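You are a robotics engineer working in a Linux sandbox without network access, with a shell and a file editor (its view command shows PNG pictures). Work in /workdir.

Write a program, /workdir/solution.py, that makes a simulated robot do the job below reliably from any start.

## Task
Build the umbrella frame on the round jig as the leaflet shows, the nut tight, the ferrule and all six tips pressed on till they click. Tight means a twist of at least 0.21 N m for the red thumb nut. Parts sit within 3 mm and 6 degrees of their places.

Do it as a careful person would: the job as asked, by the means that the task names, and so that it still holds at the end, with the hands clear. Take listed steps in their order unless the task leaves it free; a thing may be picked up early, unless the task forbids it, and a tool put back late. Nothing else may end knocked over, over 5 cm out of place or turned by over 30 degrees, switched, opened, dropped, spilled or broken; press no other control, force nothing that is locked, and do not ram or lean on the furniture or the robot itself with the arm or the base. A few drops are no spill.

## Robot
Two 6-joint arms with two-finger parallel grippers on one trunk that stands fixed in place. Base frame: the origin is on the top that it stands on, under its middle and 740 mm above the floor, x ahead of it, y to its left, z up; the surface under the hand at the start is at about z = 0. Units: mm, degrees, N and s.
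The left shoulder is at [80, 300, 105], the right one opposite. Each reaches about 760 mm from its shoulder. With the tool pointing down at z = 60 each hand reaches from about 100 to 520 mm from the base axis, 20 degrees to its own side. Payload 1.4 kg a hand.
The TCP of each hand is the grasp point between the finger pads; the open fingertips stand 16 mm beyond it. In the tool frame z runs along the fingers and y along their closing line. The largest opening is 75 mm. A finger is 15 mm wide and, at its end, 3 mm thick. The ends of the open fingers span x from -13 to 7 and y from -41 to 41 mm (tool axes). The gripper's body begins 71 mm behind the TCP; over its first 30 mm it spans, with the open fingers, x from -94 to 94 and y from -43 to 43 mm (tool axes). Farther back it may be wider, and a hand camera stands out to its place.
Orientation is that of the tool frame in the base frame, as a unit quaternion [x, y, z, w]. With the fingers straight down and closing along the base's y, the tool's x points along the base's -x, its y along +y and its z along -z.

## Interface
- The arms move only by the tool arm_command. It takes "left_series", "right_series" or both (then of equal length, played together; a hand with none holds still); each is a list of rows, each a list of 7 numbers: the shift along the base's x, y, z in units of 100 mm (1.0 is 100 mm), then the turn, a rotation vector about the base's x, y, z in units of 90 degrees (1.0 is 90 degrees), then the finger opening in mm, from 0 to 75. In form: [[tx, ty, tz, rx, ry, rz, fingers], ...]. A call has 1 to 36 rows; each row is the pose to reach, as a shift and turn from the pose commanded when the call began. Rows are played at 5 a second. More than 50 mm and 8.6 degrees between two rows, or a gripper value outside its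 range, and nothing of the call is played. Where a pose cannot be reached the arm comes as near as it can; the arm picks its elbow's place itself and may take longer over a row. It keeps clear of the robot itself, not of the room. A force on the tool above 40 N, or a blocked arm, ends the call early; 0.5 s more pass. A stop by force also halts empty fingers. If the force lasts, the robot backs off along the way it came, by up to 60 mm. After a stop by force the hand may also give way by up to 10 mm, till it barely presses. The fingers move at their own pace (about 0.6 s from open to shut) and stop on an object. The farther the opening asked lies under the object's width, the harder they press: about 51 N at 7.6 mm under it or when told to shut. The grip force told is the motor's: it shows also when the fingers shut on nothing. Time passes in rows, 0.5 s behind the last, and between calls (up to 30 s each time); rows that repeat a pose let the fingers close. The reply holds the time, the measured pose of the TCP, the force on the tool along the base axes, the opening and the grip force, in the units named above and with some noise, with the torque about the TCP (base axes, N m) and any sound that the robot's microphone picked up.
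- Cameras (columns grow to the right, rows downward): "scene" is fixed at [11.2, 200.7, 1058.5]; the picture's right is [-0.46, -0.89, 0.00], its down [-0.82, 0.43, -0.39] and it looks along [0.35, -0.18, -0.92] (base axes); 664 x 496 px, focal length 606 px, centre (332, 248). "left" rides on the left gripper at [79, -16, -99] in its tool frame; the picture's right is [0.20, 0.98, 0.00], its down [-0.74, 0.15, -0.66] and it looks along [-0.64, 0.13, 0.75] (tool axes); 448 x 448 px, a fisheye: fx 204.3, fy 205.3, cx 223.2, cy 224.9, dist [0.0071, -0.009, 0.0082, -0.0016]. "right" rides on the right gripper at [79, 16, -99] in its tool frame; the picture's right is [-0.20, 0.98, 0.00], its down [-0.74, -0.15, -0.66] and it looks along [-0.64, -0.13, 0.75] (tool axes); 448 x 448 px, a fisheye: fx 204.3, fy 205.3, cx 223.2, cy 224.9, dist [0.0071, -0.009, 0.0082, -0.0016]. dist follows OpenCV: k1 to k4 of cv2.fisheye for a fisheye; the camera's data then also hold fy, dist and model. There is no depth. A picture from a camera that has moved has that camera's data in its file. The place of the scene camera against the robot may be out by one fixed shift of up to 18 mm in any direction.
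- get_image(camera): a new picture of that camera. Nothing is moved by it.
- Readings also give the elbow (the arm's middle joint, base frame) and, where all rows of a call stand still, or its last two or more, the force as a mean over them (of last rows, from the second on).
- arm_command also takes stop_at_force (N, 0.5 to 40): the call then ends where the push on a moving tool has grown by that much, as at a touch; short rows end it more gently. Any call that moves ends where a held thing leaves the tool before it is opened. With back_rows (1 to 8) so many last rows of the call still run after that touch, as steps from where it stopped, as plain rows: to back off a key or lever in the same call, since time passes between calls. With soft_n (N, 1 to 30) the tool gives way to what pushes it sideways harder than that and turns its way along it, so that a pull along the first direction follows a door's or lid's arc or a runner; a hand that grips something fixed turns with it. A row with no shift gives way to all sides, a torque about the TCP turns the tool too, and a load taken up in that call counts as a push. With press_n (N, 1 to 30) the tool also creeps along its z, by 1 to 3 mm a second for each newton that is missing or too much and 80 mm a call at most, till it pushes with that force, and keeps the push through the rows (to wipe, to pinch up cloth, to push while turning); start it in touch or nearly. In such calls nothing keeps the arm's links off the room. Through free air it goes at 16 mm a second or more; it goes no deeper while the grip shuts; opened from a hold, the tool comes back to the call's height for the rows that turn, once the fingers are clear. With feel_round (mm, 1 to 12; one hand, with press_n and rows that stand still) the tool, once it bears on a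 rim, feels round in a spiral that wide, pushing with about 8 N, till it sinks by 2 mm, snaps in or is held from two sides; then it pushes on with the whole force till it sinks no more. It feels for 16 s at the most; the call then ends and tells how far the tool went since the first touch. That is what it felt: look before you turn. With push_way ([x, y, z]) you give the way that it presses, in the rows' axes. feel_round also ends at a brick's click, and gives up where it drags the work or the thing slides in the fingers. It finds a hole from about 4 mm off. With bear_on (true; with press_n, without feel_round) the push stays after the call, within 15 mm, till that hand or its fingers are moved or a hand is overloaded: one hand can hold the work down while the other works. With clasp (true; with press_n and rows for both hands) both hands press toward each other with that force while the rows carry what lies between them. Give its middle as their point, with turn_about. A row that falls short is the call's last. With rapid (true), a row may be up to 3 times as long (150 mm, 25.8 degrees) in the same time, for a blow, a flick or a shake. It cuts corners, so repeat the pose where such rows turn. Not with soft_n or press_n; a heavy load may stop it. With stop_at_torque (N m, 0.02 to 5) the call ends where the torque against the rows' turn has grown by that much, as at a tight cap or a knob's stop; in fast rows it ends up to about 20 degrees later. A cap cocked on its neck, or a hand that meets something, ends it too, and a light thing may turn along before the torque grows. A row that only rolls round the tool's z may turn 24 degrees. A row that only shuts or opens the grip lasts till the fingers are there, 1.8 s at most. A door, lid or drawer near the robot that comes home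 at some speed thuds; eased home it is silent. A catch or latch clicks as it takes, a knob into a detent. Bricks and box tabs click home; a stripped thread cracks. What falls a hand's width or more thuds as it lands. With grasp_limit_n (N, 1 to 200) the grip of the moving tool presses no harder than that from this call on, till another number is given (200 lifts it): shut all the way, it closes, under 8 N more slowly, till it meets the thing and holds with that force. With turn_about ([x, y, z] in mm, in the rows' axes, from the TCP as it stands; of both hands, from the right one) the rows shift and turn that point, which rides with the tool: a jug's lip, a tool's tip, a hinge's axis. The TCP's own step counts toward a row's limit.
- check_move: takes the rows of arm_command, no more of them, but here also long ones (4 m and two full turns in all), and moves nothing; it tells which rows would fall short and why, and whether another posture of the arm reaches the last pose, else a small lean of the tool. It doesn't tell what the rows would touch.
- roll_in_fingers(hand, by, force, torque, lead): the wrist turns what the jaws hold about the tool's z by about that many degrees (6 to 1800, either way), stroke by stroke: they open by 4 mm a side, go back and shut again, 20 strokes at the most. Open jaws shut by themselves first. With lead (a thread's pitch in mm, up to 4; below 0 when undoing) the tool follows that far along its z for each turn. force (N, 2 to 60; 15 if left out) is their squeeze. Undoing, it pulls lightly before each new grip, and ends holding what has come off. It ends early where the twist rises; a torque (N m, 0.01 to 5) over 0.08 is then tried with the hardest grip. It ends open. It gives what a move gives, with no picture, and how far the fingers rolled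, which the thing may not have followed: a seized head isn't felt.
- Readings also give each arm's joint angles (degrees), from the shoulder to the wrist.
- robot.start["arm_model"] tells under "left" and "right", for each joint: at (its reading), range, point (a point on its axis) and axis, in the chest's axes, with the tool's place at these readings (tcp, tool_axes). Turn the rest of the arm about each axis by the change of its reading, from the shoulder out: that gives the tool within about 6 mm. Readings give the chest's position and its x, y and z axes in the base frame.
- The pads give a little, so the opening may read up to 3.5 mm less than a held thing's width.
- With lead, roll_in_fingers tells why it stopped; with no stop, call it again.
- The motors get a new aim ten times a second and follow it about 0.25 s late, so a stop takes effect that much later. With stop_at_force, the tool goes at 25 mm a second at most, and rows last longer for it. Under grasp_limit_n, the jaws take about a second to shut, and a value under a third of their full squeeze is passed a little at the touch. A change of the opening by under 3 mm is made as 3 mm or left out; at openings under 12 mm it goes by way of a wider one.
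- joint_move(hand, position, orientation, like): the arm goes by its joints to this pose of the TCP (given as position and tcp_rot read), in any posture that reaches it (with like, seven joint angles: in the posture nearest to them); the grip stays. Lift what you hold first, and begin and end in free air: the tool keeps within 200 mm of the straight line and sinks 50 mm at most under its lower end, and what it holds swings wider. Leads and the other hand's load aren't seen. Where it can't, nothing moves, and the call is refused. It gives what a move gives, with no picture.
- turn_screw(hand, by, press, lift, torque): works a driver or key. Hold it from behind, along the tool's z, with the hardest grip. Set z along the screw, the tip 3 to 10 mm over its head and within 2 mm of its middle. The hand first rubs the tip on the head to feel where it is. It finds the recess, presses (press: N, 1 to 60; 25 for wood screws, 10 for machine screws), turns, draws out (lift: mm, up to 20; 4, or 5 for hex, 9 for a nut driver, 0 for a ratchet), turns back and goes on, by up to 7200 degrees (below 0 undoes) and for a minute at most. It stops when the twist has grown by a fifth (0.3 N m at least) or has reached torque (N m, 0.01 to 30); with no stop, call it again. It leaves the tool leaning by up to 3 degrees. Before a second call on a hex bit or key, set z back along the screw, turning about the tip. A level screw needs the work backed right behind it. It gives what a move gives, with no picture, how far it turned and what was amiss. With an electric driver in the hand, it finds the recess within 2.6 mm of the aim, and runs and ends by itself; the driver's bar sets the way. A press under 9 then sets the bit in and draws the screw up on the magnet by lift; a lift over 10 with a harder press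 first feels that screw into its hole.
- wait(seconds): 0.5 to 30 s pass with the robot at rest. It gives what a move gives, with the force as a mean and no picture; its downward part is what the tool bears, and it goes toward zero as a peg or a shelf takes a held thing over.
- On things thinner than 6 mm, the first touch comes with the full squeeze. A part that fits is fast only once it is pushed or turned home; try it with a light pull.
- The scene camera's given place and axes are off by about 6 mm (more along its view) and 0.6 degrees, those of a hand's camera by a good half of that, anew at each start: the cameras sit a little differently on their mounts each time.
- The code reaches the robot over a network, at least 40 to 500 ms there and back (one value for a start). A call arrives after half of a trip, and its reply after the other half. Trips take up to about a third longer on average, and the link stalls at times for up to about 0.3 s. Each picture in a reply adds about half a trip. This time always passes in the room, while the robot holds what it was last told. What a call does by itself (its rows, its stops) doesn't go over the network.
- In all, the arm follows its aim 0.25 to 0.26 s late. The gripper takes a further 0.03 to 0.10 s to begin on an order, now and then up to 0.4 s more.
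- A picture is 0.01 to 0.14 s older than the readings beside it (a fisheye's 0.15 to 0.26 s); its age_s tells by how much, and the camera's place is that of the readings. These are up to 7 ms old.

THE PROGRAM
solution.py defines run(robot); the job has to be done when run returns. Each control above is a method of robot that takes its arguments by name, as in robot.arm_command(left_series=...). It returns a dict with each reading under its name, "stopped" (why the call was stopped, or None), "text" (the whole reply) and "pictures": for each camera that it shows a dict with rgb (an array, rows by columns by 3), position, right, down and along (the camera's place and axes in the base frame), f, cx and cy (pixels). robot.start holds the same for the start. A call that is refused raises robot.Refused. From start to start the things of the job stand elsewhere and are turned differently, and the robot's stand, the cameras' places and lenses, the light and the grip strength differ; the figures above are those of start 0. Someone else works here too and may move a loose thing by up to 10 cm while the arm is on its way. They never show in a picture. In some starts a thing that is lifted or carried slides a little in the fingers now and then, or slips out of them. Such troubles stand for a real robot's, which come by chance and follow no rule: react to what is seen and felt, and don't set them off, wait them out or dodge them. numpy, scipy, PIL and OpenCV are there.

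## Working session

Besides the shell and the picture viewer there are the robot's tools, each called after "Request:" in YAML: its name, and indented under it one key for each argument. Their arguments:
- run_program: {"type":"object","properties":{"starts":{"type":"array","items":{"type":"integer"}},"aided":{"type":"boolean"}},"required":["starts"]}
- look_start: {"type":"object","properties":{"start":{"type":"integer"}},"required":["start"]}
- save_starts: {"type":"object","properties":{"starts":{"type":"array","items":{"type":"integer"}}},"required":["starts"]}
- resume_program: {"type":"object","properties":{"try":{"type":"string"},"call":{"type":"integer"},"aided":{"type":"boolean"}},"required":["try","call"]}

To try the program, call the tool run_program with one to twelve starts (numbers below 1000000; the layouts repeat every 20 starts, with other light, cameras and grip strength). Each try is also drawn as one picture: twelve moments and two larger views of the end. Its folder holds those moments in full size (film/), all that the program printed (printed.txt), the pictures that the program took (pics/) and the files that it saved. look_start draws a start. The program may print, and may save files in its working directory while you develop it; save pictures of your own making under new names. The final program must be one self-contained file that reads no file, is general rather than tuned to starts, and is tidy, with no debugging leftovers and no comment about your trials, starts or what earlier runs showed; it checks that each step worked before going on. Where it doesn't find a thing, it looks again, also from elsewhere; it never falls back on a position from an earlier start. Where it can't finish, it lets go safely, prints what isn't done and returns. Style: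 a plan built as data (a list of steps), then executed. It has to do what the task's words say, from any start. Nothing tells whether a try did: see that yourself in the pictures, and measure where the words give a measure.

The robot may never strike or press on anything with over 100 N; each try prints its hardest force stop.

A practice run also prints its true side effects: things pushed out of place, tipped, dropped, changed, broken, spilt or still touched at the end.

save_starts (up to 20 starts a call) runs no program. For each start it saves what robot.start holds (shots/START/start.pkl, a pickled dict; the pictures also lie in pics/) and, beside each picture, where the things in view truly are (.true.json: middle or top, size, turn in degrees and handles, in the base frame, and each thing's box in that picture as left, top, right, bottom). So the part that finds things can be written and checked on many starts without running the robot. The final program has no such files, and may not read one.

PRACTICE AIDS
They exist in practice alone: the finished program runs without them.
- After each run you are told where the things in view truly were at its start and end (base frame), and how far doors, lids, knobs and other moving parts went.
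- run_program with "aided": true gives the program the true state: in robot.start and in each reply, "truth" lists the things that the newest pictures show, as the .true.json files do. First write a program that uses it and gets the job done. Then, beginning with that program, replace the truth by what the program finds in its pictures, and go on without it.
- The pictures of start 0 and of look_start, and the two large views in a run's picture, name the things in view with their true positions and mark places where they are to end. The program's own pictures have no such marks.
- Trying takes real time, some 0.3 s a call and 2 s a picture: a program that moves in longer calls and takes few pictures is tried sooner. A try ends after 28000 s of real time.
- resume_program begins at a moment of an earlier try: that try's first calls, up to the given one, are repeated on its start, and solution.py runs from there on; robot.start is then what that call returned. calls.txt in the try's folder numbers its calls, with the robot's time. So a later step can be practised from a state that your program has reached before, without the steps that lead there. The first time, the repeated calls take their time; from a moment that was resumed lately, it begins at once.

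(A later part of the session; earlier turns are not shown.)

Request:
run_program:
  starts: [159,149,154,155,156,157,158,160,162,163,164,165]

```text
start 159: the program ran to its end; ended at 1703 s after 819 calls; force stops 0; side effects: none; picture: runs/062_start159/film.png
truly, at the start (base frame, mm): umbrella shaft middle [465.0, 302.0, 81.0], turned -100.0 degrees; black runner middle [292.0, 207.0, 16.0], turned 19.0 degrees; cream spacer middle [210.0, 124.0, 10.0], turned -68.0 degrees; white crown middle [231.0, 335.0, 8.0], turned 16.0 degrees; black rib middle [232.0, -333.0, 20.0], turned 78.0 degrees; black rib middle [268.0, -344.0, 20.0], turned 78.0 degrees; black rib middle [305.0, -354.0, 20.0], turned 78.0 degrees; black rib middle [343.0, -356.0, 20.0], turned 78.0 degrees; black rib middle [380.0, -367.0, 20.0], turned 78.0 degrees; black rib middle [417.0, -377.0, 20.0], turned 78.0 degrees; black cover middle [210.0, -28.0, 4.0], turned -3.0 degrees; blue washer middle [306.0, 370.0, 4.0], turned -37.0 degrees; yellow tip middle [459.0, 257.0, 16.0], turned -100.0 degrees; yellow tip middle [453.0, 225.0, 16.0], turned -100.0 degrees; yellow tip middle [448.0, 192.0, 16.0], turned -100.0 degrees; yellow tip middle [442.0, 160.0, 16.0], turned -100.0 degrees
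truly, at the end (base frame, mm): black runner middle [360.0, -50.0, 62.0], turned -25.0 degrees; cream spacer middle [360.0, -49.0, 88.0], turned -67.0 degrees; white crown middle [360.0, -50.0, 106.0], turned -91.0 degrees; black rib middle [288.0, -8.0, 109.0], turned 145.0 degrees; black rib middle [288.0, -90.0, 109.0], turned -145.0 degrees; black rib middle [431.0, -10.0, 109.0], turned 11.0 degrees; black rib middle [359.0, -131.0, 109.0], turned -58.0 degrees; black rib middle [360.0, 33.0, 109.0], turned 91.0 degrees; black rib middle [430.0, -91.0, 109.0], turned 108.0 degrees; black cover middle [359.0, -50.0, 118.0], turned -2.0 degrees; blue washer middle [359.0, -50.0, 126.0], turned -95.0 degrees; yellow tip middle [361.0, 99.0, 109.0], turned -1.0 degrees; yellow tip middle [489.0, 23.0, 109.0], turned -61.0 degrees; yellow tip middle [230.0, 25.0, 109.0], turned 61.0 degrees; yellow tip middle [230.0, -124.0, 109.0], turned 120.0 degrees; yellow tip middle [358.0, -198.0, 109.0], turned 179.0 degrees
The umbrella frame is built.
real 2010 cpu 205

start 149: the program ran to its end; ended at 1750 s after 859 calls; force stops 0; side effects: none; picture: runs/062_start149/film.png
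truly, at the start (base frame, mm): umbrella shaft middle [450.0, 328.0, 81.0], turned -90.0 degrees; black runner middle [168.0, -178.0, 16.0], turned 56.0 degrees; cream spacer middle [281.0, 242.0, 10.0], turned 117.0 degrees; white crown middle [151.0, 38.0, 8.0], turned 75.0 degrees; black rib middle [159.0, -440.0, 20.0], turned 106.0 degrees; black rib middle [196.0, -432.0, 20.0], turned 106.0 degrees; black rib middle [233.0, -425.0, 20.0], turned 106.0 degrees; black rib middle [268.0, -409.0, 20.0], turned 106.0 degrees; black rib middle [306.0, -402.0, 20.0], turned 106.0 degrees; black rib middle [343.0, -394.0, 20.0], turned 106.0 degrees; black cover middle [349.0, 229.0, 4.0], turned -129.0 degrees; blue washer middle [226.0, 167.0, 4.0], turned -110.0 degrees; yellow tip middle [451.0, 283.0, 16.0], turned -90.0 degrees; yellow tip middle [451.0, 250.0, 16.0], turned -90.0 degrees; yellow tip middle [451.0, 217.0, 16.0], turned -90.0 degrees; yellow tip middle [451.0, 184.0, 16.0], turned -90.0 degrees
truly, at the end (base frame, mm): black runner middle [310.0, -100.0, 62.0], turned 71.0 degrees; cream spacer middle [309.0, -100.0, 88.0], turned 71.0 degrees; white crown middle [309.0, -100.0, 106.0], turned 29.0 degrees; black rib middle [379.0, -141.0, 109.0], turned 166.0 degrees; black rib middle [380.0, -60.0, 109.0], turned -120.0 degrees; black rib middle [309.0, -17.0, 109.0], turned 78.0 degrees; black rib middle [238.0, -59.0, 109.0], turned 167.0 degrees; black rib middle [309.0, -181.0, 109.0], turned -6.0 degrees; black rib middle [238.0, -141.0, 109.0], turned -143.0 degrees; black cover middle [309.0, -100.0, 118.0], turned -173.0 degrees; blue washer middle [308.0, -100.0, 126.0], turned -108.0 degrees; yellow tip middle [439.0, -27.0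, 109.0], turned -61.0 degrees; yellow tip middle [309.0, 49.0, 109.0], turned 0.0 degrees; yellow tip middle [180.0, -25.0, 109.0], turned 62.0 degrees; yellow tip middle [181.0, -175.0, 109.0], turned 121.0 degrees; yellow tip middle [310.0, -248.0, 109.0], turned -179.0 degrees
room for the ribs: the right arm was stopped: stopped in row 8 (right hand): the held thing left the tool; the commanded pose is now the measured one
rib 6: the rib is not where it was seen
tip 6: the tip is not where it was seen
The umbrella frame is built.
real 2009 cpu 208

start 154: the program ran to its end; ended at 1904 s after 978 calls; force stops 0; side effects: none; picture: runs/062_start154/film.png
truly, at the start (base frame, mm): umbrella shaft middle [454.0, 277.0, 81.0], turned -89.0 degrees; black runner middle [112.0, 146.0, 16.0], turned -175.0 degrees; cream spacer middle [348.0, 256.0, 10.0], turned 91.0 degrees; white crown middle [338.0, 178.0, 8.0], turned -172.0 degrees; black rib middle [225.0, -385.0, 20.0], turned 113.0 degrees; black rib middle [261.0, -373.0, 20.0], turned 113.0 degrees; black rib middle [297.0, -360.0, 20.0], turned 113.0 degrees; black rib middle [330.0, -340.0, 20.0], turned 113.0 degrees; black rib middle [366.0, -328.0, 20.0], turned 113.0 degrees; black rib middle [402.0, -315.0, 20.0], turned 113.0 degrees; black cover middle [468.0, 403.0, 4.0], turned 21.0 degrees; blue washer middle [197.0, -94.0, 4.0], turned 81.0 degrees; yellow tip middle [456.0, 232.0, 16.0], turned -89.0 degrees; yellow tip middle [457.0, 199.0, 16.0], turned -89.0 degrees; yellow tip middle [457.0, 166.0, 16.0], turned -89.0 degrees; yellow tip middle [458.0, 133.0, 16.0], turned -89.0 degrees
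truly, at the end (base frame, mm): black runner middle [360.0, -50.0, 62.0], turned 110.0 degrees; cream spacer middle [360.0, -50.0, 88.0], turned 47.0 degrees; white crown middle [360.0, -50.0, 106.0], turned 149.0 degrees; black rib middle [431.0, -10.0, 109.0], turned 53.0 degrees; black rib middle [359.0, 32.0, 109.0], turned 93.0 degrees; black rib middle [289.0, -9.0, 109.0], turned 139.0 degrees; black rib middle [360.0, -132.0, 109.0], turned -92.0 degrees; black rib middle [430.0, -92.0, 109.0], turned -21.0 degrees; black rib middle [289.0, -91.0, 109.0], turned -162.0 degrees; black cover middle [360.0, -50.0, 118.0], turned -41.0 degrees; blue washer middle [361.0, -50.0, 126.0], turned 75.0 degrees; yellow tip middle [358.0, 99.0, 109.0], turned 1.0 degrees; yellow tip middle [231.0, -125.0, 109.0], turned 121.0 degrees; yellow tip middle [231.0, 25.0, 109.0], turned 60.0 degrees; yellow tip middle [488.0, -126.0, 109.0], turned -120.0 degrees; yellow tip middle [489.0, 24.0, 109.0], turned 120.0 degrees
tip 1: the tip is not where it was seen
tip 1: the left arm cannot reach along its way
tip 5: the tip is not where it was seen
The umbrella frame is built.
real 2182 cpu 236

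start 155: the program ran to its end; ended at 2412 s after 1050 calls; force stops 0; side effects: none; picture: runs/062_start155/film.png
truly, at the start (base frame, mm): umbrella shaft middle [450.0, 295.0, 81.0], turned -90.0 degrees; black runner middle [284.0, 265.0, 16.0], turned -115.0 degrees; cream spacer middle [219.0, -106.0, 10.0], turned -125.0 degrees; white crown middle [288.0, 77.0, 8.0], turned -113.0 degrees; black rib middle [210.0, -385.0, 20.0], turned 88.0 degrees; black rib middle [248.0, -389.0, 20.0], turned 88.0 degrees; black rib middle [285.0, -393.0, 20.0], turned 88.0 degrees; black rib middle [324.0, -389.0, 20.0], turned 88.0 degrees; black rib middle [362.0, -393.0, 20.0], turned 88.0 degrees; black rib middle [399.0, -397.0, 20.0], turned 88.0 degrees; black cover middle [181.0, 124.0, 4.0], turned 106.0 degrees; blue washer middle [535.0, 242.0, 4.0], turned -71.0 degrees; yellow tip middle [451.0, 250.0, 16.0], turned -90.0 degrees; yellow tip middle [451.0, 217.0, 16.0], turned -90.0 degrees; yellow tip middle [451.0, 184.0, 16.0], turned -90.0 degrees; yellow tip middle [451.0, 151.0, 16.0], turned -90.0 degrees
truly, at the end (base frame, mm): black runner middle [360.0, -100.0, 62.0], turned -176.0 degrees; cream spacer middle [360.0, -99.0, 88.0], turned -127.0 degrees; white crown middle [360.0, -100.0, 106.0], turned -90.0 degrees; black rib middle [431.0, -59.0, 109.0], turned 15.0 degrees; black rib middle [360.0, -17.0, 109.0], turned 80.0 degrees; black rib middle [289.0, -58.0, 109.0], turned 156.0 degrees; black rib middle [360.0, -181.0, 109.0], turned -56.0 degrees; black rib middle [289.0, -141.0, 109.0], turned -135.0 degrees; black rib middle [431.0, -141.0, 109.0], turned -44.0 degrees; black cover middle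 [360.0, -99.0, 118.0], turned 61.0 degrees; blue washer middle [360.0, -100.0, 126.0], turned -118.0 degrees; yellow tip middle [488.0, -25.0, 109.0], turned -60.0 degrees; yellow tip middle [231.0, -24.0, 109.0], turned 60.0 degrees; yellow tip middle [231.0, -174.0, 109.0], turned 120.0 degrees; yellow tip middle [360.0, -248.0, 109.0], turned -180.0 degrees; yellow tip middle [488.0, -175.0, 109.0], turned -116.0 degrees
tip 5: the tip does not go on
tip 5: the tip does not go on
The umbrella frame is built.
real 2924 cpu 292

start 156: the program ran to its end; ended at 1739 s after 866 calls; force stops 0; side effects: none; picture: runs/062_start156/film.png
truly, at the start (base frame, mm): umbrella shaft middle [421.0, 209.0, 81.0], turned -90.0 degrees; black runner middle [316.0, 175.0, 16.0], turned -92.0 degrees; cream spacer middle [213.0, 218.0, 10.0], turned -129.0 degrees; white crown middle [125.0, -31.0, 8.0], turned 11.0 degrees; black rib middle [162.0, -438.0, 20.0], turned 89.0 degrees; black rib middle [200.0, -442.0, 20.0], turned 89.0 degrees; black rib middle [238.0, -445.0, 20.0], turned 89.0 degrees; black rib middle [276.0, -440.0, 20.0], turned 89.0 degrees; black rib middle [314.0, -443.0, 20.0], turned 89.0 degrees; black rib middle [352.0, -447.0, 20.0], turned 89.0 degrees; black cover middle [572.0, 146.0, 4.0], turned 48.0 degrees; blue washer middle [406.0, 344.0, 4.0], turned 45.0 degrees; yellow tip middle [423.0, 164.0, 16.0], turned -90.0 degrees; yellow tip middle [423.0, 131.0, 16.0], turned -90.0 degrees; yellow tip middle [423.0, 98.0, 16.0], turned -90.0 degrees; yellow tip middle [423.0, 65.0, 16.0], turned -90.0 degrees
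truly, at the end (base frame, mm): black runner middle [360.0, -150.0, 62.0], turned -153.0 degrees; white crown middle [360.0, -150.0, 106.0], turned -91.0 degrees; black rib middle [431.0, -110.0, 109.0], turned 10.0 degrees; black rib middle [360.0, -67.0, 109.0], turned 86.0 degrees; black rib middle [289.0, -107.0, 109.0], turned 145.0 degrees; black rib middle [358.0, -231.0, 109.0], turned 49.0 degrees; black rib middle [430.0, -190.0, 109.0], turned -171.0 degrees; black rib middle [289.0, -191.0, 109.0], turned -129.0 degrees; black cover middle [359.0, -150.0, 118.0], turned 32.0 degrees; blue washer middle [360.0, -150.0, 126.0], turned -31.0 degrees; yellow tip middle [489.0, -77.0, 109.0], turned -61.0 degrees; yellow tip middle [232.0, -73.0, 109.0], turned 59.0 degrees; yellow tip middle [231.0, -225.0, 109.0], turned 120.0 degrees; yellow tip middle [488.0, -224.0, 109.0], turned -121.0 degrees; yellow tip middle [358.0, -298.0, 109.0], turned 179.0 degrees; yellow tip middle [361.0, 0.0, 109.0], turned -1.0 degrees
runner: the runner is not where it was seen
The umbrella frame is built.
real 2061 cpu 188

start 157: the program ran to its end; ended at 1861 s after 853 calls; force stops 0; side effects: none; picture: runs/062_start157/film.png
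truly, at the start (base frame, mm): umbrella shaft middle [453.0, 301.0, 81.0], turned -91.0 degrees; black runner middle [171.0, 285.0, 16.0], turned -97.0 degrees; cream spacer middle [373.0, 104.0, 10.0], turned 143.0 degrees; white crown middle [336.0, 212.0, 8.0], turned -157.0 degrees; black rib middle [263.0, -377.0, 20.0], turned 88.0 degrees; black rib middle [301.0, -382.0, 20.0], turned 88.0 degrees; black rib middle [338.0, -386.0, 20.0], turned 88.0 degrees; black rib middle [377.0, -382.0, 20.0], turned 88.0 degrees; black rib middle [415.0, -386.0, 20.0], turned 88.0 degrees; black rib middle [452.0, -391.0, 20.0], turned 88.0 degrees; black cover middle [221.0, 33.0, 4.0], turned 4.0 degrees; blue washer middle [101.0, 105.0, 4.0], turned 147.0 degrees; yellow tip middle [454.0, 256.0, 16.0], turned -91.0 degrees; yellow tip middle [453.0, 223.0, 16.0], turned -91.0 degrees; yellow tip middle [453.0, 190.0, 16.0], turned -91.0 degrees; yellow tip middle [452.0, 157.0, 16.0], turned -91.0 degrees
truly, at the end (base frame, mm): black runner middle [360.0, -99.0, 62.0], turned 156.0 degrees; cream spacer middle [360.0, -99.0, 88.0], turned 126.0 degrees; white crown middle [359.0, -99.0, 106.0], turned 150.0 degrees; black rib middle [430.0, -59.0, 109.0], turned -141.0 degrees; black rib middle [360.0, -17.0, 109.0], turned 92.0 degrees; black rib middle [288.0, -58.0, 109.0], turned 151.0 degrees; black rib middle [288.0, -141.0, 109.0], turned 180.0 degrees; black rib middle [358.0, -181.0, 109.0], turned 88.0 degrees; black rib middle [430.0, -141.0, 109.0], turned 151.0 degrees; black cover middle [358.0, -99.0, 118.0], turned -45.0 degrees; blue washer middle [358.0, -99.0, 126.0], turned 69.0 degrees; yellow tip middle [488.0, -27.0, 109.0], turned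 -61.0 degrees; yellow tip middle [230.0, -24.0, 109.0], turned 60.0 degrees; yellow tip middle [230.0, -175.0, 109.0], turned 121.0 degrees; yellow tip middle [358.0, -247.0, 109.0], turned 180.0 degrees; yellow tip middle [487.0, -175.0, 109.0], turned -124.0 degrees
The umbrella frame is built.
real 2078 cpu 189

start 158: the program ran to its end; ended at 1705 s after 854 calls; force stops 0; side effects: none; picture: runs/062_start158/film.png
truly, at the start (base frame, mm): umbrella shaft middle [451.0, 462.0, 81.0], turned -90.0 degrees; black runner middle [480.0, 159.0, 16.0], turned -96.0 degrees; cream spacer middle [289.0, 409.0, 10.0], turned 6.0 degrees; white crown middle [542.0, 392.0, 8.0], turned 89.0 degrees; black rib middle [317.0, -273.0, 20.0], turned 99.0 degrees; black rib middle [355.0, -269.0, 20.0], turned 99.0 degrees; black rib middle [393.0, -266.0, 20.0], turned 99.0 degrees; black rib middle [430.0, -254.0, 20.0], turned 99.0 degrees; black rib middle [468.0, -251.0, 20.0], turned 99.0 degrees; black rib middle [506.0, -247.0, 20.0], turned 99.0 degrees; black cover middle [137.0, 388.0, 4.0], turned 123.0 degrees; blue washer middle [252.0, 316.0, 4.0], turned -159.0 degrees; yellow tip middle [452.0, 417.0, 16.0], turned -90.0 degrees; yellow tip middle [452.0, 384.0, 16.0], turned -90.0 degrees; yellow tip middle [452.0, 351.0, 16.0], turned -90.0 degrees; yellow tip middle [453.0, 318.0, 16.0], turned -90.0 degrees
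truly, at the end (base frame, mm): black runner middle [360.0, 50.0, 62.0], turned -110.0 degrees; white crown middle [360.0, 50.0, 106.0], turned 30.0 degrees; black rib middle [289.0, 91.0, 109.0], turned 161.0 degrees; black rib middle [360.0, 132.0, 109.0], turned 101.0 degrees; black rib middle [431.0, 91.0, 109.0], turned 36.0 degrees; black rib middle [290.0, 9.0, 109.0], turned -156.0 degrees; black rib middle [360.0, -32.0, 109.0], turned -107.0 degrees; black rib middle [431.0, 9.0, 109.0], turned -40.0 degrees; black cover middle [360.0, 50.0, 118.0], turned -146.0 degrees; blue washer middle [360.0, 50.0, 126.0], turned 107.0 degrees; yellow tip middle [360.0, -99.0, 109.0], turned -178.0 degrees; yellow tip middle [232.0, -25.0, 109.0], turned 121.0 degrees; yellow tip middle [232.0, 125.0, 109.0], turned 60.0 degrees; yellow tip middle [489.0, 125.0, 109.0], turned -60.0 degrees; yellow tip middle [360.0, 199.0, 109.0], turned 0.0 degrees; yellow tip middle [489.0, -24.0, 109.0], turned -119.0 degrees
The umbrella frame is built.
real 2021 cpu 204

start 160: the program ran to its end; ended at 1563 s after 795 calls; force stops 0; side effects: none; picture: runs/062_start160/film.png
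truly, at the start (base frame, mm): umbrella shaft middle [473.0, 346.0, 81.0], turned -92.0 degrees; black runner middle [571.0, 433.0, 16.0], turned -175.0 degrees; cream spacer middle [139.0, 198.0, 10.0], turned 159.0 degrees; white crown middle [288.0, 211.0, 8.0], turned -165.0 degrees; black rib middle [367.0, -299.0, 20.0], turned 109.0 degrees; black rib middle [404.0, -290.0, 20.0], turned 109.0 degrees; black rib middle [441.0, -280.0, 20.0], turned 109.0 degrees; black rib middle [475.0, -262.0, 20.0], turned 109.0 degrees; black rib middle [512.0, -253.0, 20.0], turned 109.0 degrees; black rib middle [549.0, -244.0, 20.0], turned 109.0 degrees; black cover middle [184.0, 13.0, 4.0], turned -19.0 degrees; blue washer middle [481.0, -116.0, 4.0], turned -67.0 degrees; yellow tip middle [473.0, 301.0, 16.0], turned -92.0 degrees; yellow tip middle [471.0, 268.0, 16.0], turned -92.0 degrees; yellow tip middle [470.0, 235.0, 16.0], turned -92.0 degrees; yellow tip middle [469.0, 202.0, 16.0], turned -92.0 degrees
truly, at the end (base frame, mm): black runner middle [360.0, -50.0, 62.0], turned 110.0 degrees; cream spacer middle [360.0, -49.0, 88.0], turned 71.0 degrees; white crown middle [360.0, -50.0, 106.0], turned 150.0 degrees; black rib middle [289.0, -8.0, 109.0], turned 140.0 degrees; black rib middle [288.0, -90.0, 109.0], turned -132.0 degrees; black rib middle [431.0, -9.0, 109.0], turned 15.0 degrees; black rib middle [360.0, -131.0, 109.0], turned -102.0 degrees; black rib middle [361.0, 33.0, 109.0], turned 81.0 degrees; black rib middle [430.0, -92.0, 109.0], turned -19.0 degrees; black cover middle [360.0, -49.0, 118.0], turned -18.0 degrees; blue washer middle [361.0, -49.0, 126.0], turned 69.0 degrees; yellow tip middle [362.0, 99.0, 109.0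], turned -1.0 degrees; yellow tip middle [489.0, 23.0, 109.0], turned -61.0 degrees; yellow tip middle [231.0, 26.0, 109.0], turned -121.0 degrees; yellow tip middle [230.0, -123.0, 109.0], turned 120.0 degrees; yellow tip middle [361.0, -198.0, 109.0], turned -180.0 degrees
The umbrella frame is built.
real 1913 cpu 220

start 162: the program ran to its end; ended at 1584 s after 810 calls; force stops 0; side effects: none; picture: runs/062_start162/film.png
truly, at the start (base frame, mm): umbrella shaft middle [463.0, 322.0, 81.0], turned -96.0 degrees; black runner middle [457.0, -151.0, 16.0], turned 21.0 degrees; cream spacer middle [187.0, 13.0, 10.0], turned 40.0 degrees; white crown middle [164.0, 159.0, 8.0], turned -56.0 degrees; black rib middle [350.0, -415.0, 20.0], turned 121.0 degrees; black rib middle [384.0, -398.0, 20.0], turned 121.0 degrees; black rib middle [419.0, -381.0, 20.0], turned 121.0 degrees; black rib middle [448.0, -356.0, 20.0], turned 121.0 degrees; black rib middle [482.0, -339.0, 20.0], turned 121.0 degrees; black rib middle [516.0, -322.0, 20.0], turned 121.0 degrees; black cover middle [301.0, 119.0, 4.0], turned 131.0 degrees; blue washer middle [123.0, 14.0, 4.0], turned -59.0 degrees; yellow tip middle [460.0, 277.0, 16.0], turned -96.0 degrees; yellow tip middle [457.0, 244.0, 16.0], turned -96.0 degrees; yellow tip middle [454.0, 212.0, 16.0], turned -96.0 degrees; yellow tip middle [450.0, 179.0, 16.0], turned -96.0 degrees
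truly, at the end (base frame, mm): umbrella shaft middle [360.0, -50.0, 85.0], turned -149.0 degrees; black runner middle [360.0, -49.0, 62.0], turned -56.0 degrees; white crown middle [360.0, -50.0, 106.0], turned -90.0 degrees; black rib middle [431.0, -10.0, 109.0], turned 18.0 degrees; black rib middle [361.0, 32.0, 109.0], turned 103.0 degrees; black rib middle [289.0, -9.0, 109.0], turned 164.0 degrees; black rib middle [288.0, -91.0, 109.0], turned -137.0 degrees; black rib middle [361.0, -132.0, 109.0], turned -106.0 degrees; black rib middle [431.0, -91.0, 109.0], turned -45.0 degrees; black cover middle [360.0, -50.0, 118.0], turned 117.0 degrees; blue washer middle [360.0, -50.0, 126.0], turned -103.0 degrees; yellow tip middle [231.0, 24.0, 109.0], turned -121.0 degrees; yellow tip middle [361.0, 99.0, 109.0], turned -1.0 degrees; yellow tip middle [230.0, -124.0, 109.0], turned 120.0 degrees; yellow tip middle [361.0, -198.0, 109.0], turned -180.0 degrees; yellow tip middle [488.0, -125.0, 109.0], turned -121.0 degrees
The umbrella frame is built.
real 1922 cpu 207

start 163: the program ran to its end; ended at 1633 s after 837 calls; force stops 0; side effects: none; picture: runs/062_start163/film.png
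truly, at the start (base frame, mm): umbrella shaft middle [366.0, 216.0, 81.0], turned -90.0 degrees; black runner middle [207.0, -23.0, 16.0], turned -21.0 degrees; cream spacer middle [285.0, 175.0, 10.0], turned 79.0 degrees; white crown middle [136.0, 83.0, 8.0], turned 47.0 degrees; black rib middle [198.0, -432.0, 20.0], turned 117.0 degrees; black rib middle [233.0, -417.0, 20.0], turned 117.0 degrees; black rib middle [269.0, -403.0, 20.0], turned 117.0 degrees; black rib middle [300.0, -381.0, 20.0], turned 117.0 degrees; black rib middle [335.0, -366.0, 20.0], turned 117.0 degrees; black rib middle [370.0, -352.0, 20.0], turned 117.0 degrees; black cover middle [226.0, 171.0, 4.0], turned 100.0 degrees; blue washer middle [483.0, 3.0, 4.0], turned -173.0 degrees; yellow tip middle [367.0, 171.0, 16.0], turned -90.0 degrees; yellow tip middle [367.0, 138.0, 16.0], turned -90.0 degrees; yellow tip middle [367.0, 105.0, 16.0], turned -90.0 degrees; yellow tip middle [367.0, 72.0, 16.0], turned -90.0 degrees
truly, at the end (base frame, mm): black runner middle [360.0, -150.0, 62.0], turned -64.0 degrees; cream spacer middle [361.0, -150.0, 88.0], turned 51.0 degrees; white crown middle [360.0, -150.0, 106.0], turned -31.0 degrees; black rib middle [289.0, -108.0, 109.0], turned 165.0 degrees; black rib middle [432.0, -109.0, 109.0], turned 34.0 degrees; black rib middle [360.0, -68.0, 109.0], turned 102.0 degrees; black rib middle [289.0, -191.0, 109.0], turned -155.0 degrees; black rib middle [360.0, -232.0, 109.0], turned -106.0 degrees; black rib middle [431.0, -191.0, 109.0], turned -44.0 degrees; black cover middle [360.0, -150.0, 118.0], turned 57.0 degrees; blue washer middle [360.0, -150.0, 126.0], turned -126.0 degrees; yellow tip middle [231.0, -224.0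, 109.0], turned 120.0 degrees; yellow tip middle [232.0, -74.0, 109.0], turned 59.0 degrees; yellow tip middle [360.0, -298.0, 109.0], turned -180.0 degrees; yellow tip middle [361.0, -1.0, 109.0], turned 0.0 degrees; yellow tip middle [488.0, -225.0, 109.0], turned -117.0 degrees
The umbrella frame is built.
real 1883 cpu 197

start 164: the program ran to its end; ended at 1904 s after 812 calls; force stops 0; side effects: none; picture: runs/062_start164/film.png
truly, at the start (base frame, mm): umbrella shaft middle [434.0, 383.0, 81.0], turned -104.0 degrees; black runner middle [309.0, 79.0, 16.0], turned 150.0 degrees; cream spacer middle [431.0, 117.0, 10.0], turned 18.0 degrees; white crown middle [95.0, 81.0, 8.0], turned -157.0 degrees; black rib middle [242.0, -379.0, 20.0], turned 109.0 degrees; black rib middle [279.0, -370.0, 20.0], turned 109.0 degrees; black rib middle [316.0, -361.0, 20.0], turned 109.0 degrees; black rib middle [350.0, -343.0, 20.0], turned 109.0 degrees; black rib middle [387.0, -334.0, 20.0], turned 109.0 degrees; black rib middle [424.0, -324.0, 20.0], turned 109.0 degrees; black cover middle [175.0, 188.0, 4.0], turned 5.0 degrees; blue washer middle [580.0, 213.0, 4.0], turned -142.0 degrees; yellow tip middle [424.0, 339.0, 16.0], turned -104.0 degrees; yellow tip middle [416.0, 307.0, 16.0], turned -104.0 degrees; yellow tip middle [408.0, 275.0, 16.0], turned -104.0 degrees; yellow tip middle [400.0, 243.0, 16.0], turned -104.0 degrees
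truly, at the end (base frame, mm): black runner middle [360.0, -50.0, 62.0], turned 136.0 degrees; cream spacer middle [360.0, -50.0, 88.0], turned -12.0 degrees; white crown middle [360.0, -50.0, 106.0], turned -89.0 degrees; black rib middle [431.0, -9.0, 109.0], turned 18.0 degrees; black rib middle [360.0, 32.0, 109.0], turned 104.0 degrees; black rib middle [289.0, -9.0, 109.0], turned 164.0 degrees; black rib middle [361.0, -131.0, 109.0], turned -87.0 degrees; black rib middle [431.0, -90.0, 109.0], turned -46.0 degrees; black rib middle [289.0, -91.0, 109.0], turned -135.0 degrees; black cover middle [360.0, -50.0, 118.0], turned -25.0 degrees; blue washer middle [360.0, -50.0, 126.0], turned -127.0 degrees; yellow tip middle [489.0, -124.0, 109.0], turned -120.0 degrees; yellow tip middle [361.0, -198.0, 109.0], turned -179.0 degrees; yellow tip middle [231.0, -123.0, 109.0], turned 119.0 degrees; yellow tip middle [360.0, 99.0, 109.0], turned 0.0 degrees; yellow tip middle [490.0, 23.0, 109.0], turned -61.0 degrees
The umbrella frame is built.
real 2172 cpu 192

start 165: the program ran to its end; ended at 1880 s after 907 calls; force stops 0; side effects: none; picture: runs/062_start165/film.png
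truly, at the start (base frame, mm): umbrella shaft middle [455.0, 350.0, 81.0], turned -93.0 degrees; black runner middle [181.0, -78.0, 16.0], turned -119.0 degrees; cream spacer middle [230.0, 142.0, 10.0], turned 14.0 degrees; white crown middle [337.0, 315.0, 8.0], turned -171.0 degrees; black rib middle [282.0, -259.0, 20.0], turned 64.0 degrees; black rib middle [315.0, -278.0, 20.0], turned 64.0 degrees; black rib middle [348.0, -298.0, 20.0], turned 64.0 degrees; black rib middle [385.0, -309.0, 20.0], turned 64.0 degrees; black rib middle [418.0, -328.0, 20.0], turned 64.0 degrees; black rib middle [451.0, -347.0, 20.0], turned 64.0 degrees; black cover middle [298.0, 155.0, 4.0], turned -118.0 degrees; blue washer middle [526.0, 259.0, 4.0], turned -25.0 degrees; yellow tip middle [454.0, 305.0, 16.0], turned -93.0 degrees; yellow tip middle [452.0, 272.0, 16.0], turned -93.0 degrees; yellow tip middle [450.0, 240.0, 16.0], turned -93.0 degrees; yellow tip middle [448.0, 207.0, 16.0], turned -93.0 degrees
truly, at the end (base frame, mm): black runner middle [360.0, -50.0, 62.0], turned -179.0 degrees; cream spacer middle [359.0, -49.0, 88.0], turned -16.0 degrees; white crown middle [360.0, -50.0, 106.0], turned 150.0 degrees; black rib middle [360.0, 33.0, 109.0], turned 80.0 degrees; black rib middle [288.0, -9.0, 109.0], turned 149.0 degrees; black rib middle [288.0, -90.0, 109.0], turned -136.0 degrees; black rib middle [359.0, -131.0, 109.0], turned -82.0 degrees; black rib middle [430.0, -91.0, 109.0], turned -108.0 degrees; black rib middle [431.0, -9.0, 109.0], turned 12.0 degrees; black cover middle [359.0, -50.0, 118.0], turned -136.0 degrees; blue washer middle [359.0, -50.0, 126.0], turned -73.0 degrees; yellow tip middle [359.0, 99.0, 109.0],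 turned 0.0 degrees; yellow tip middle [489.0, 24.0, 109.0], turned -61.0 degrees; yellow tip middle [230.0, 24.0, 109.0], turned -121.0 degrees; yellow tip middle [231.0, -123.0, 109.0], turned 120.0 degrees; yellow tip middle [358.0, -198.0, 109.0], turned 179.0 degrees
spacer: the spacer is not where it was seen
The umbrella frame is built.
real 2113 cpu 208
```

```bash
cd /workdir; awk '/DONE tip 4/{f=1} f' runs/062_start155/say.txt | cut -c1-150 | sed 's/  */ /g' | head -120; grep -h "SPARE POSTURE" runs/062_*/say.txt | cut -c1-150
```

```text
DONE tip 4 703 1647.3
take tip left 705 match 1 [ 0.6 -1.2 -1.5 -0.6 0. -0. ]
 low 0.3
 miss [-0. 0.5 0.3] width 10.0 F [-1.6, -0.1, 0.3]
 set down [-0.1 0. -0.4 0.1 0.2 0.1] [1.3, -2.5, 3.9]
take tip right 721 match 1 [-0.1 2.8 1.3 0.3 0. 0. ]
 low -0.0
 miss [1. 0.3 0.2] width 10.4 F [-1.2, 0.3, 0.2]
 witness 6 0.95 -> 0.84 5 [43. 24. 67. 67. 93. 22.] [-101. 282. 129.]
 first tilt 32 [ 25. -11. 126. 44. 113. -66.]
 watch 733 100 67 96 89 0 78 0 0 97 90 [ 3.7 1.2 15.9 -1.3 1.4 -0.3] inhand [ 1. -0. -1. -1.2] 
 SLID [ 1.1 -0.2 0.4 0.1 -19. -0. ] 0.70 0.76
 watch 736 94 54 89 88 0 91 0 0 94 89 [-2.3 -1.6 4.8 -8.4 14.8 0.2] inhand [-0.3 -0.1 0.4 0.6] 
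 watch 739 100 0 95 86 0 93 0 0 97 87 [-0.2 -1. 4.2 0.2 -0.2 -0.2] inhand [ 0.7 0.1 -0.6 0.8] 
 enter [-1.1 -3.1 -2. 0.7 -1.1 -0.6] [-0.1, -3.9, -1.4] ['snap']
 watch 743 100 0 100 97 0 95 0 0 95 88 [ 1.9 1.5 0.3 -1.2 0.1 -1.2] inhand [ 0.4 0.1 -0.2 0.4] 
 watch 746 100 0 96 88 0 89 0 0 96 86 [-0.6 0.6 2.6 -0. -0.9 0.1] inhand [ 0.7 0.1 -0.6 0.7] 
 enter [-0.3 -2.3 -1.8 0.6 -1.4 -0.9] [-1.0, -3.5, -0.5] ['snap']
 watch 753 100 0 64 88 0 89 0 0 96 87 [ 1.1 -6.3 -1.1 2.1 -0.8 -0.8] inhand [ 0.6 0.1 -0.7 0.7] 
 watch 758 100 0 95 90 0 85 0 0 94 90 [-1.3 1.6 2.7 -0.2 -0.5 -0.1] inhand [ 0.8 0.1 -0.7 0.7] 
 watch 761 100 0 95 90 0 86 0 0 95 88 [-1.4 -1.1 3.4 0.5 -0.4 -0.1] inhand [ 0.6 0.1 -0.6 0.7] 
 enter [-0.2 -2.3 -1.5 0.6 -1. -0.7] [0.2, -3.8, -0.1] ['snap']
 watch 765 100 0 92 94 0 85 0 0 96 88 [ 2.2 2.1 0. -1.6 -0.3 -0.7] inhand [ 0.5 0.1 -0.3 0.5] 
 watch 768 100 0 90 85 0 89 0 0 96 87 [-1.5 -0.8 2.7 0.4 -0.7 -0. ] inhand [ 0.7 0.1 -0.6 0.6] 
 enter [-0.7 -2.3 -1.6 0.5 -1.1 -1. ] [-1.3, -4.1, -0.7] ['snap']
 watch 772 100 0 73 89 0 88 0 0 98 86 [ 1.5 -5.1 -0.7 1.6 -0.5 -0.6] inhand [ 0.7 0.1 -0.8 0.8] 
 watch 775 100 0 87 86 0 90 0 0 96 87 [-2.3 0.7 2. -0.2 -1.3 -0.7] inhand [ 0.8 0.1 -0.7 0.7] 
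 watch 778 100 0 94 90 0 88 0 0 97 89 [ 3. 1.8 5.7 -0.4 0.4 0.1] inhand [ 0.9 0.1 -0.8 0.8] 
 watch 781 100 0 97 89 0 89 0 0 92 87 [ 1.3 -0.4 2.8 0. 0.2 -0. ] inhand [ 0.7 0.1 -0.6 0.8] 
 enter [ 0.3 -2.4 -2.3 0.6 -1. -0.8] [-0.5, -4.0, -0.5] ['snap']
 watch 784 100 0 76 94 0 84 0 0 97 86 [ 2.1 -6.1 -0.8 1.5 -0.3 -0.6] inhand [ 0.7 0.1 -0.8 0.6] 
 watch 787 100 0 0 84 0 87 0 0 96 89 [-3.7 2.5 2.3 -0.3 -0.6 0.1] inhand [ 0.7 0.1 -0.6 0.7] 
 watch 790 100 0 97 91 0 85 0 0 97 88 [-0.9 -0.4 4. 0.2 -0.1 -0.1] inhand [ 0.8 0.1 -0.6 0.6] 
 enter [-1.1 -3.2 -2.3 0.7 -0.9 -1.1] [-0.5, -3.3, 0.5] ['snap']
 watch 793 100 0 95 94 0 90 0 0 95 87 [-0.5 -0.8 -1. -0.7 -1. -1.1] inhand [ 0.6 0.1 -0.5 0.7] 
 watch 796 100 0 97 95 0 90 0 0 95 87 [-0.6 -0.4 3.9 1.1 -0.3 -0.1] inhand [ 0.8 0.1 -0.6 0.7] 
 enter [-0.6 -2.9 -2.2 0.4 -1.1 -0.9] [-1.0, -3.4, -0.8] ['snap']
 watch 800 100 0 82 100 0 86 0 0 96 86 [ 1.5 -4.9 -0.7 1. -0.3 -0.7] inhand [ 0.5 0.1 -0.4 0.6] 
 watch 803 100 0 94 93 0 86 0 0 92 87 [-1.8 0.4 0.4 -0.7 -0.6 -0.2] inhand [ 0.5 0.1 -0.4 0.6] 
 watch 806 100 0 94 93 0 90 0 0 98 88 [-0.3 -0.3 5.3 0.1 0. -0.2] inhand [ 0.7 0.1 -0.6 0.6] 
 enter [-1.7 -1.5 -4.9 0.2 -0.9 -0.1] [-1.2, -2.9, 0.2] ['snap']
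 watch 811 100 0 59 89 0 87 0 0 97 86 [ 0.4 -4.8 -4.1 1.3 -0.3 0.2] inhand [ 0.5 0.1 -0.4 0.6] 
 4.0 812 -0.1 1.4 0.5 [ 1. -0. -0. -3. -3. -0.] F 4.0 1.1 [] 
 6.0 813 0.8 1.5 0.5 [ 1. -0. -0. -4. -4. -0.] F 7.0 1.1 [] 
 8.0 814 2.1 1.4 0.3 [ 2. -0. -1. -5. -4. -0.] F 8.5 1.0 [] 
 10.0 815 2.1 1.4 0.3 [ 2. -0. -1. -5. -4. -0.] F 8.5 0.3 [] row 1 (row 1: the arm would meet the other arm; short by 9.0 mm and 2.0 degrees)
SETBACK tip 5 816 the tip does not go on
 set down [-3.4 0. 0.7 0.2 -0.2 0.1] [-0.1, -1.5, 2.3]
take tip right 833 match 1 [ 0. -1.7 -1.5 0. 0. 0. ]
 low -0.9
 miss [ 0.7 -1.7 -0.8] width 10.4 F [-0.7, -1.2, -0.4]
 witness 13 0.96 -> 0.61 12 [ 48. 43. 28. 66. 91. -49.] [ 50. 274. 169.]
 first tilt 46 [ 30. -19. 139. 27. 122. -65.]
 SLID [ -3. -0.1 0.9 0. -10.7 -0.1] 0.62 0.81
 watch 844 100 72 91 93 0 96 0 0 95 88 [ 2. 0.2 12.2 -8.6 7.5 -0.4] inhand [ 0.7 -0.1 -0.5 -0.9] 
 SLID [ 0.3 -0. 0.6 0. -6.2 -0. ] 0.69 0.77
 watch 847 62 67 100 80 0 94 0 0 94 90 [ 0.9 -0. 2.3 -4.1 4.4 -0. ] inhand [ 0.1 0. 0.4 -0.7] 
 enter [-0.9 -1. -6.3 0.2 -0.2 -0.4] [-0.7, -2.1, -0.4] []
 watch 851 100 83 93 88 0 96 0 0 91 90 [-1.6 -1.6 -3.8 1.8 -1.7 -0.6] inhand [ 1.7 0. -1.3 1.6] 
 4.0 852 1.3 1.4 0.6 [ 1. -0. -0. -2. -2. -0.] F 4.2 1.0 [] 
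 6.0 853 2.5 1.9 0.6 [ 1. 0. -1. -3. -3. 0.] F 6.5 1.5 [] 
 8.0 854 3.7 2.3 0.5 [ 2. -0. -1. -5. -4. 0.] F 9.5 0.7 [] 
 10.0 855 4.8 3.4 0.7 [ 2. -0. -1. -6. -6. 0.] F 10.9 1.0 [] 
 12.0 856 5.6 3.8 0.9 [ 2. 0. -1. -7. -7. 1.] F 12.0 1.4 [] 
 14.0 857 7.9 5.9 1.4 [ 3. -0. -1. -9. -8. -0.] F 12.0 2.8 [] 
 16.0 858 9.0 7.0 1.5 [ 3. 0. -1. -10. -9. 0.] F 15.3 2.3 [] 
 18.0 859 9.8 7.1 1.4 [ 4. 0. -2. -12. -10. -0.] F 17.8 1.9 [] 
 20.0 860 10.6 8.1 1.5 [ 4. 0. -2. -14. -11. -0.] F 20.2 1.1 [] 
 22.0 861 11.3 8.8 1.7 [ 5. 0. -2. -15. -12. 0.] F 20.8 2.3 [] 
 watch 865 90 67 90 73 0 96 0 0 92 86 [ 0.4 -3.4 2.9 0.9 0.2 0.3] inhand [ 1.3 0.1 -0.2 0.7] 
 watch 868 100 76 95 76 0 96 0 0 95 85 [-2.6 -2.6 4.7 -0.2 0.2 -0.3] inhand [ 3.1 0.1 -2.4 0.3] 
 watch 871 100 83 61 79 0 92 0 0 90 86 [ 0.9 2.7 3. 1.2 -1.5 0.2] inhand [ 1.5 -0.1 -1. 2.1] 
 enter [ 0.4 -1.9 -2.8 0.5 -1. -0.5] [-0.3, -2.3, -0.4] []
 watch 875 100 79 70 82 0 94 0 0 92 87 [ 1. -1.5 -0.9 -0.1 -0.5 -0.3] inhand [ 1.6 0. -1. 1.7] 
 SLID [ 1.7 0. -1.2 0. 5.6 -0.1] 0.58 0.79
 watch 878 93 65 72 83 0 97 0 0 95 87 [-1.2 -0.7 3.6 2.6 -3.3 -0. ] inhand [ 0.6 0.1 -0.7 -0.3] 
 enter [-0.1 -2.4 -0.9 0.7 -1.7 -0.5] [-3.3, -4.5, -2.3] []
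 watch 882 93 100 65 78 0 97 0 0 94 84 [ 3.3 -0.9 -0.1 1.1 -1. -0.4] inhand [ 0.3 0. -0.7 0.8] 
 watch 885 87 57 86 90 0 96 0 0 93 88 [-1.9 -0.2 3.7 -1. 0.1 0. ] inhand [ 0.7 0.2 -0.8 -0.3] 
 enter [-0.6 -1.7 -0.7 0.8 -1.3 -0.4] [-0.2, -3.7, -0.8] []
 watch 889 100 74 75 85 0 98 0 0 94 85 [-0. 0.4 -0.8 0.6 -1.4 -0.4] inhand [ 0.4 0.1 -0.7 0.2] 
 watch 892 93 81 100 83 0 93 0 0 94 90 [-0.4 0.2 3.9 0.2 -0.3 0.1] inhand [ 0.6 0.1 -0.8 0.1] 
 enter [ 0.7 -1.7 -1.6 0.6 -1.1 -0.2] [-0.6, -3.2, -1.0] []
 watch 897 86 83 74 73 0 95 0 0 93 86 [ 5.2 -1.5 -1.3 1.1 0.2 -0.6] inhand [ 0.4 0. -0.7 0.6] 
 watch 900 93 75 25 82 0 91 0 0 94 91 [-3.1 -0.3 4.9 -0.7 -0. 0.7] inhand [ 1. 0.2 -1.3 -0.1] 
 watch 903 93 80 0 88 0 92 0 0 93 88 [-4.4 0.3 3.1 0.3 -1.3 0. ] inhand [ 0.8 0.2 -1.3 0.1] 
 watch 906 93 68 96 85 0 88 0 0 92 86 [-0.9 0.4 3.3 -0.3 0.1 -0.1] inhand [ 0.6 0.1 -0.7 -0.3] 
 enter [-0.5 -1.3 -1.7 0.4 -1.4 -0.4] [-0.3, -3.1, -0.7] []
 watch 909 100 80 81 90 0 99 0 0 91 88 [-0.4 0.1 -0.6 0.6 -1.8 -0.2] inhand [ 0.3 0.1 -0.5 0.4] 
 watch 912 87 73 84 85 0 94 0 0 93 87 [ 1.1 0.8 2.7 0.4 -0.6 -0.1] inhand [ 0.1 0. -0.3 1.1] 
 enter [-0.6 -1. -1.9 1. -1.1 -0.4] [0.3, -2.3, 0.2] []
 SLID [ 1.4 -0. -0.7 -0. -10.8 0. ] 0.71 0.87
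 watch 916 86 83 74 90 0 97 0 0 93 89 [-0.4 1. -1.1 -5.3 5. -0.4] inhand [-1.8 -0.2 1.6 3.9] 
 watch 919 100 41 98 80 0 98 0 0 91 88 [-2.7 -3.7 4. -2.6 2.4 -0.6] inhand [ 0.6 0.1 -1. 0.4] 
 watch 922 100 80 78 68 0 95 0 0 91 83 [ 1.5 3.1 2.8 1.1 -2.1 0.3] inhand [-1.1 0. 0.8 2.7] 
 watch 925 100 53 91 71 0 96 0 0 90 90 [-2. -5.1 5.2 -1.1 1.8 0.1] inhand [ 0.5 0.1 -0.9 0.5] 
 enter [-1.6 -2.7 -1.5 0.5 -1.1 -0.6] [-0.2, -3.7, -0.4] []
 watch 929 100 100 82 63 0 93 0 0 87 84 [-0.3 -9.2 -2.8 4.8 -3.3 -0.9] inhand [-0.6 -0. 0.4 2.1] 
 4.0 930 -4.1 2.2 1.5 [ 1. -0. -1. -3. -3. 0.] F 7.2 0.2 [] 
 6.0 931 -3.6 2.1 1.2 [ 1. -0. -1. -4. -3. -0.] F 6.9 1.0 [] 
 8.0 932 -3.0 1.7 1.1 [ 2. -0. -1. -5. -4. -0.] F 7.9 0.4 [] 
SETBACK tip 5 933 the tip does not go on
 set down [-4.6 0.3 0.2 -0.1 -0.5 -0. ] [-0.7, 0.0, 2.8]
take tip right 950 match 1 [-0.1 -1. -1. 0.4 0. 0. ]
 low -0.0
 miss [-0.4 -0.6 -0.1] width 10.4 F [0.8, 0.9, 0.5]
 witness 20 0.96 -> 0.66 5 [37. 49. 27. 71. 69. 33.] [-31. 216. 154.]
 first tilt 45 [ 24. -25. 143. 22. 111. -72.]
 watch 962 100 78 0 85 0 92 0 0 98 87 [ 5. 8.3 15.1 -3.4 0.4 -0.4] inhand [-0.3 0. -0.9 -0.3] 
 watch 966 100 83 86 70 11 95 0 0 95 89 [ 1.8 0.4 3.3 -0.1 -0. 0.4] inhand [-0.3 -0. -1.2 0.3] 
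 enter [ 0.1 -0.3 -4.2 0.7 -0.4 0.2] [-0.5, -2.2, -0.6] []
 watch 971 93 91 79 76 50 92 0 0 96 86 [ 0.2 -0.7 -2.3 0.2 0.6 0.4] inhand [ 0.2 -0. -1.2 -0.7] 
 4.0 972 1.4 0.6 0.2 [ 1. -0. -0. -2. -3. -0.] F 2.4 0.7 [] 
 6.0 973 4.4 1.8 0.8 [ 1. -0. -0. -3. -5. 0.] F 6.3 0.8 [] 
 8.0 974 6.8 2.4 0.8 [ 2. -0. -1. -4. -6. 0.] F 6.4 3.1 [] 
 10.0 975 11.6 2.6 1.2 [ 2. -0. -1. -5. -8. 0.] F 8.9 1.3 ['snap'] 
 after 979 1.00 49 [-0. -0.6 -2.3 0. 0.2 0. ]
DONE tip 5 980 2248.6
take tip left 983 match 1 [ 0.7 -2.5 -2.1 -0.2 0. -0. ]
 low -0.3
```

```bash
cd /workdir && python3 final.py && cmp solution.py old/final4.py && python3 -c "import solution" && sed -n 1,45p solution.py && grep -n "say(\|#dev\|open(\|pickle\|signal\|CALLS\|truth\|start [0-9]\|print(" solution.py; grep -n "#" solution.py | grep -v "# -----" | cut -c1-170; python3 -m pyflakes solution.py 2>&1 | head
```

```text
used once: []
lines 2479 longest 128 over 130: 0
"""Builds the umbrella frame on the round jig.

The arms are first calibrated on the jig by their cameras. Parts are found by their colours and measured by fitting
the edges of their shapes to the pictures. While one hand mounts a part, the other hand's camera watches from aside.
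PLAN, near the end, lists the steps; each one checks its own result and is tried again after a setback.
"""
import collections
import copy
import functools
import itertools
import re

import cv2
import numpy as np
from scipy.optimize import least_squares
from scipy.spatial import ConvexHull
from scipy.spatial.transform import Rotation

X, Y, Z = np.eye(3)


class Setback(Exception):
    """Something did not go as planned; the step may be tried again."""


# ---------------------------------------------------------------- poses (mm, degrees, 4 x 4 matrices)

def length(v):
    return np.linalg.norm(v, axis=-1)


def unit(v):
    v = np.asarray(v, float)
    return v / np.maximum(length(v), 1e-12)[..., None]


def wrap(angle, period=360.0):
    return (angle + period / 2) % period - period / 2


def heading(v):
    return np.degrees(np.arctan2(v[..., 1], v[..., 0]))


def angle_between(a, b):
1137:def footprint(shape, T, bore, step):
1166:                 for mask in footprint(kind.shape, spin(Z, yaw) @ rest, kind.bore, step)]
2456:            print(f"{step.name}: {setback}")
2472:            print(f"standing clear: {setback}")
2479:    print("Not done: " + ", ".join(step.name for step in left) if left else "The umbrella frame is built.")
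660:STIFFNESS = np.array([80, 80, 80, 10, 10, 10]) * 1000 * np.radians(1)  # N mm per degree
1084:# Lowest and highest brightness, redness and blueness against the table (logarithms), and the softness of these bounds.
2352:            gap = 0  # It has slipped out, and may have fallen into its seat.
python3.13: No module named pyflakes
```

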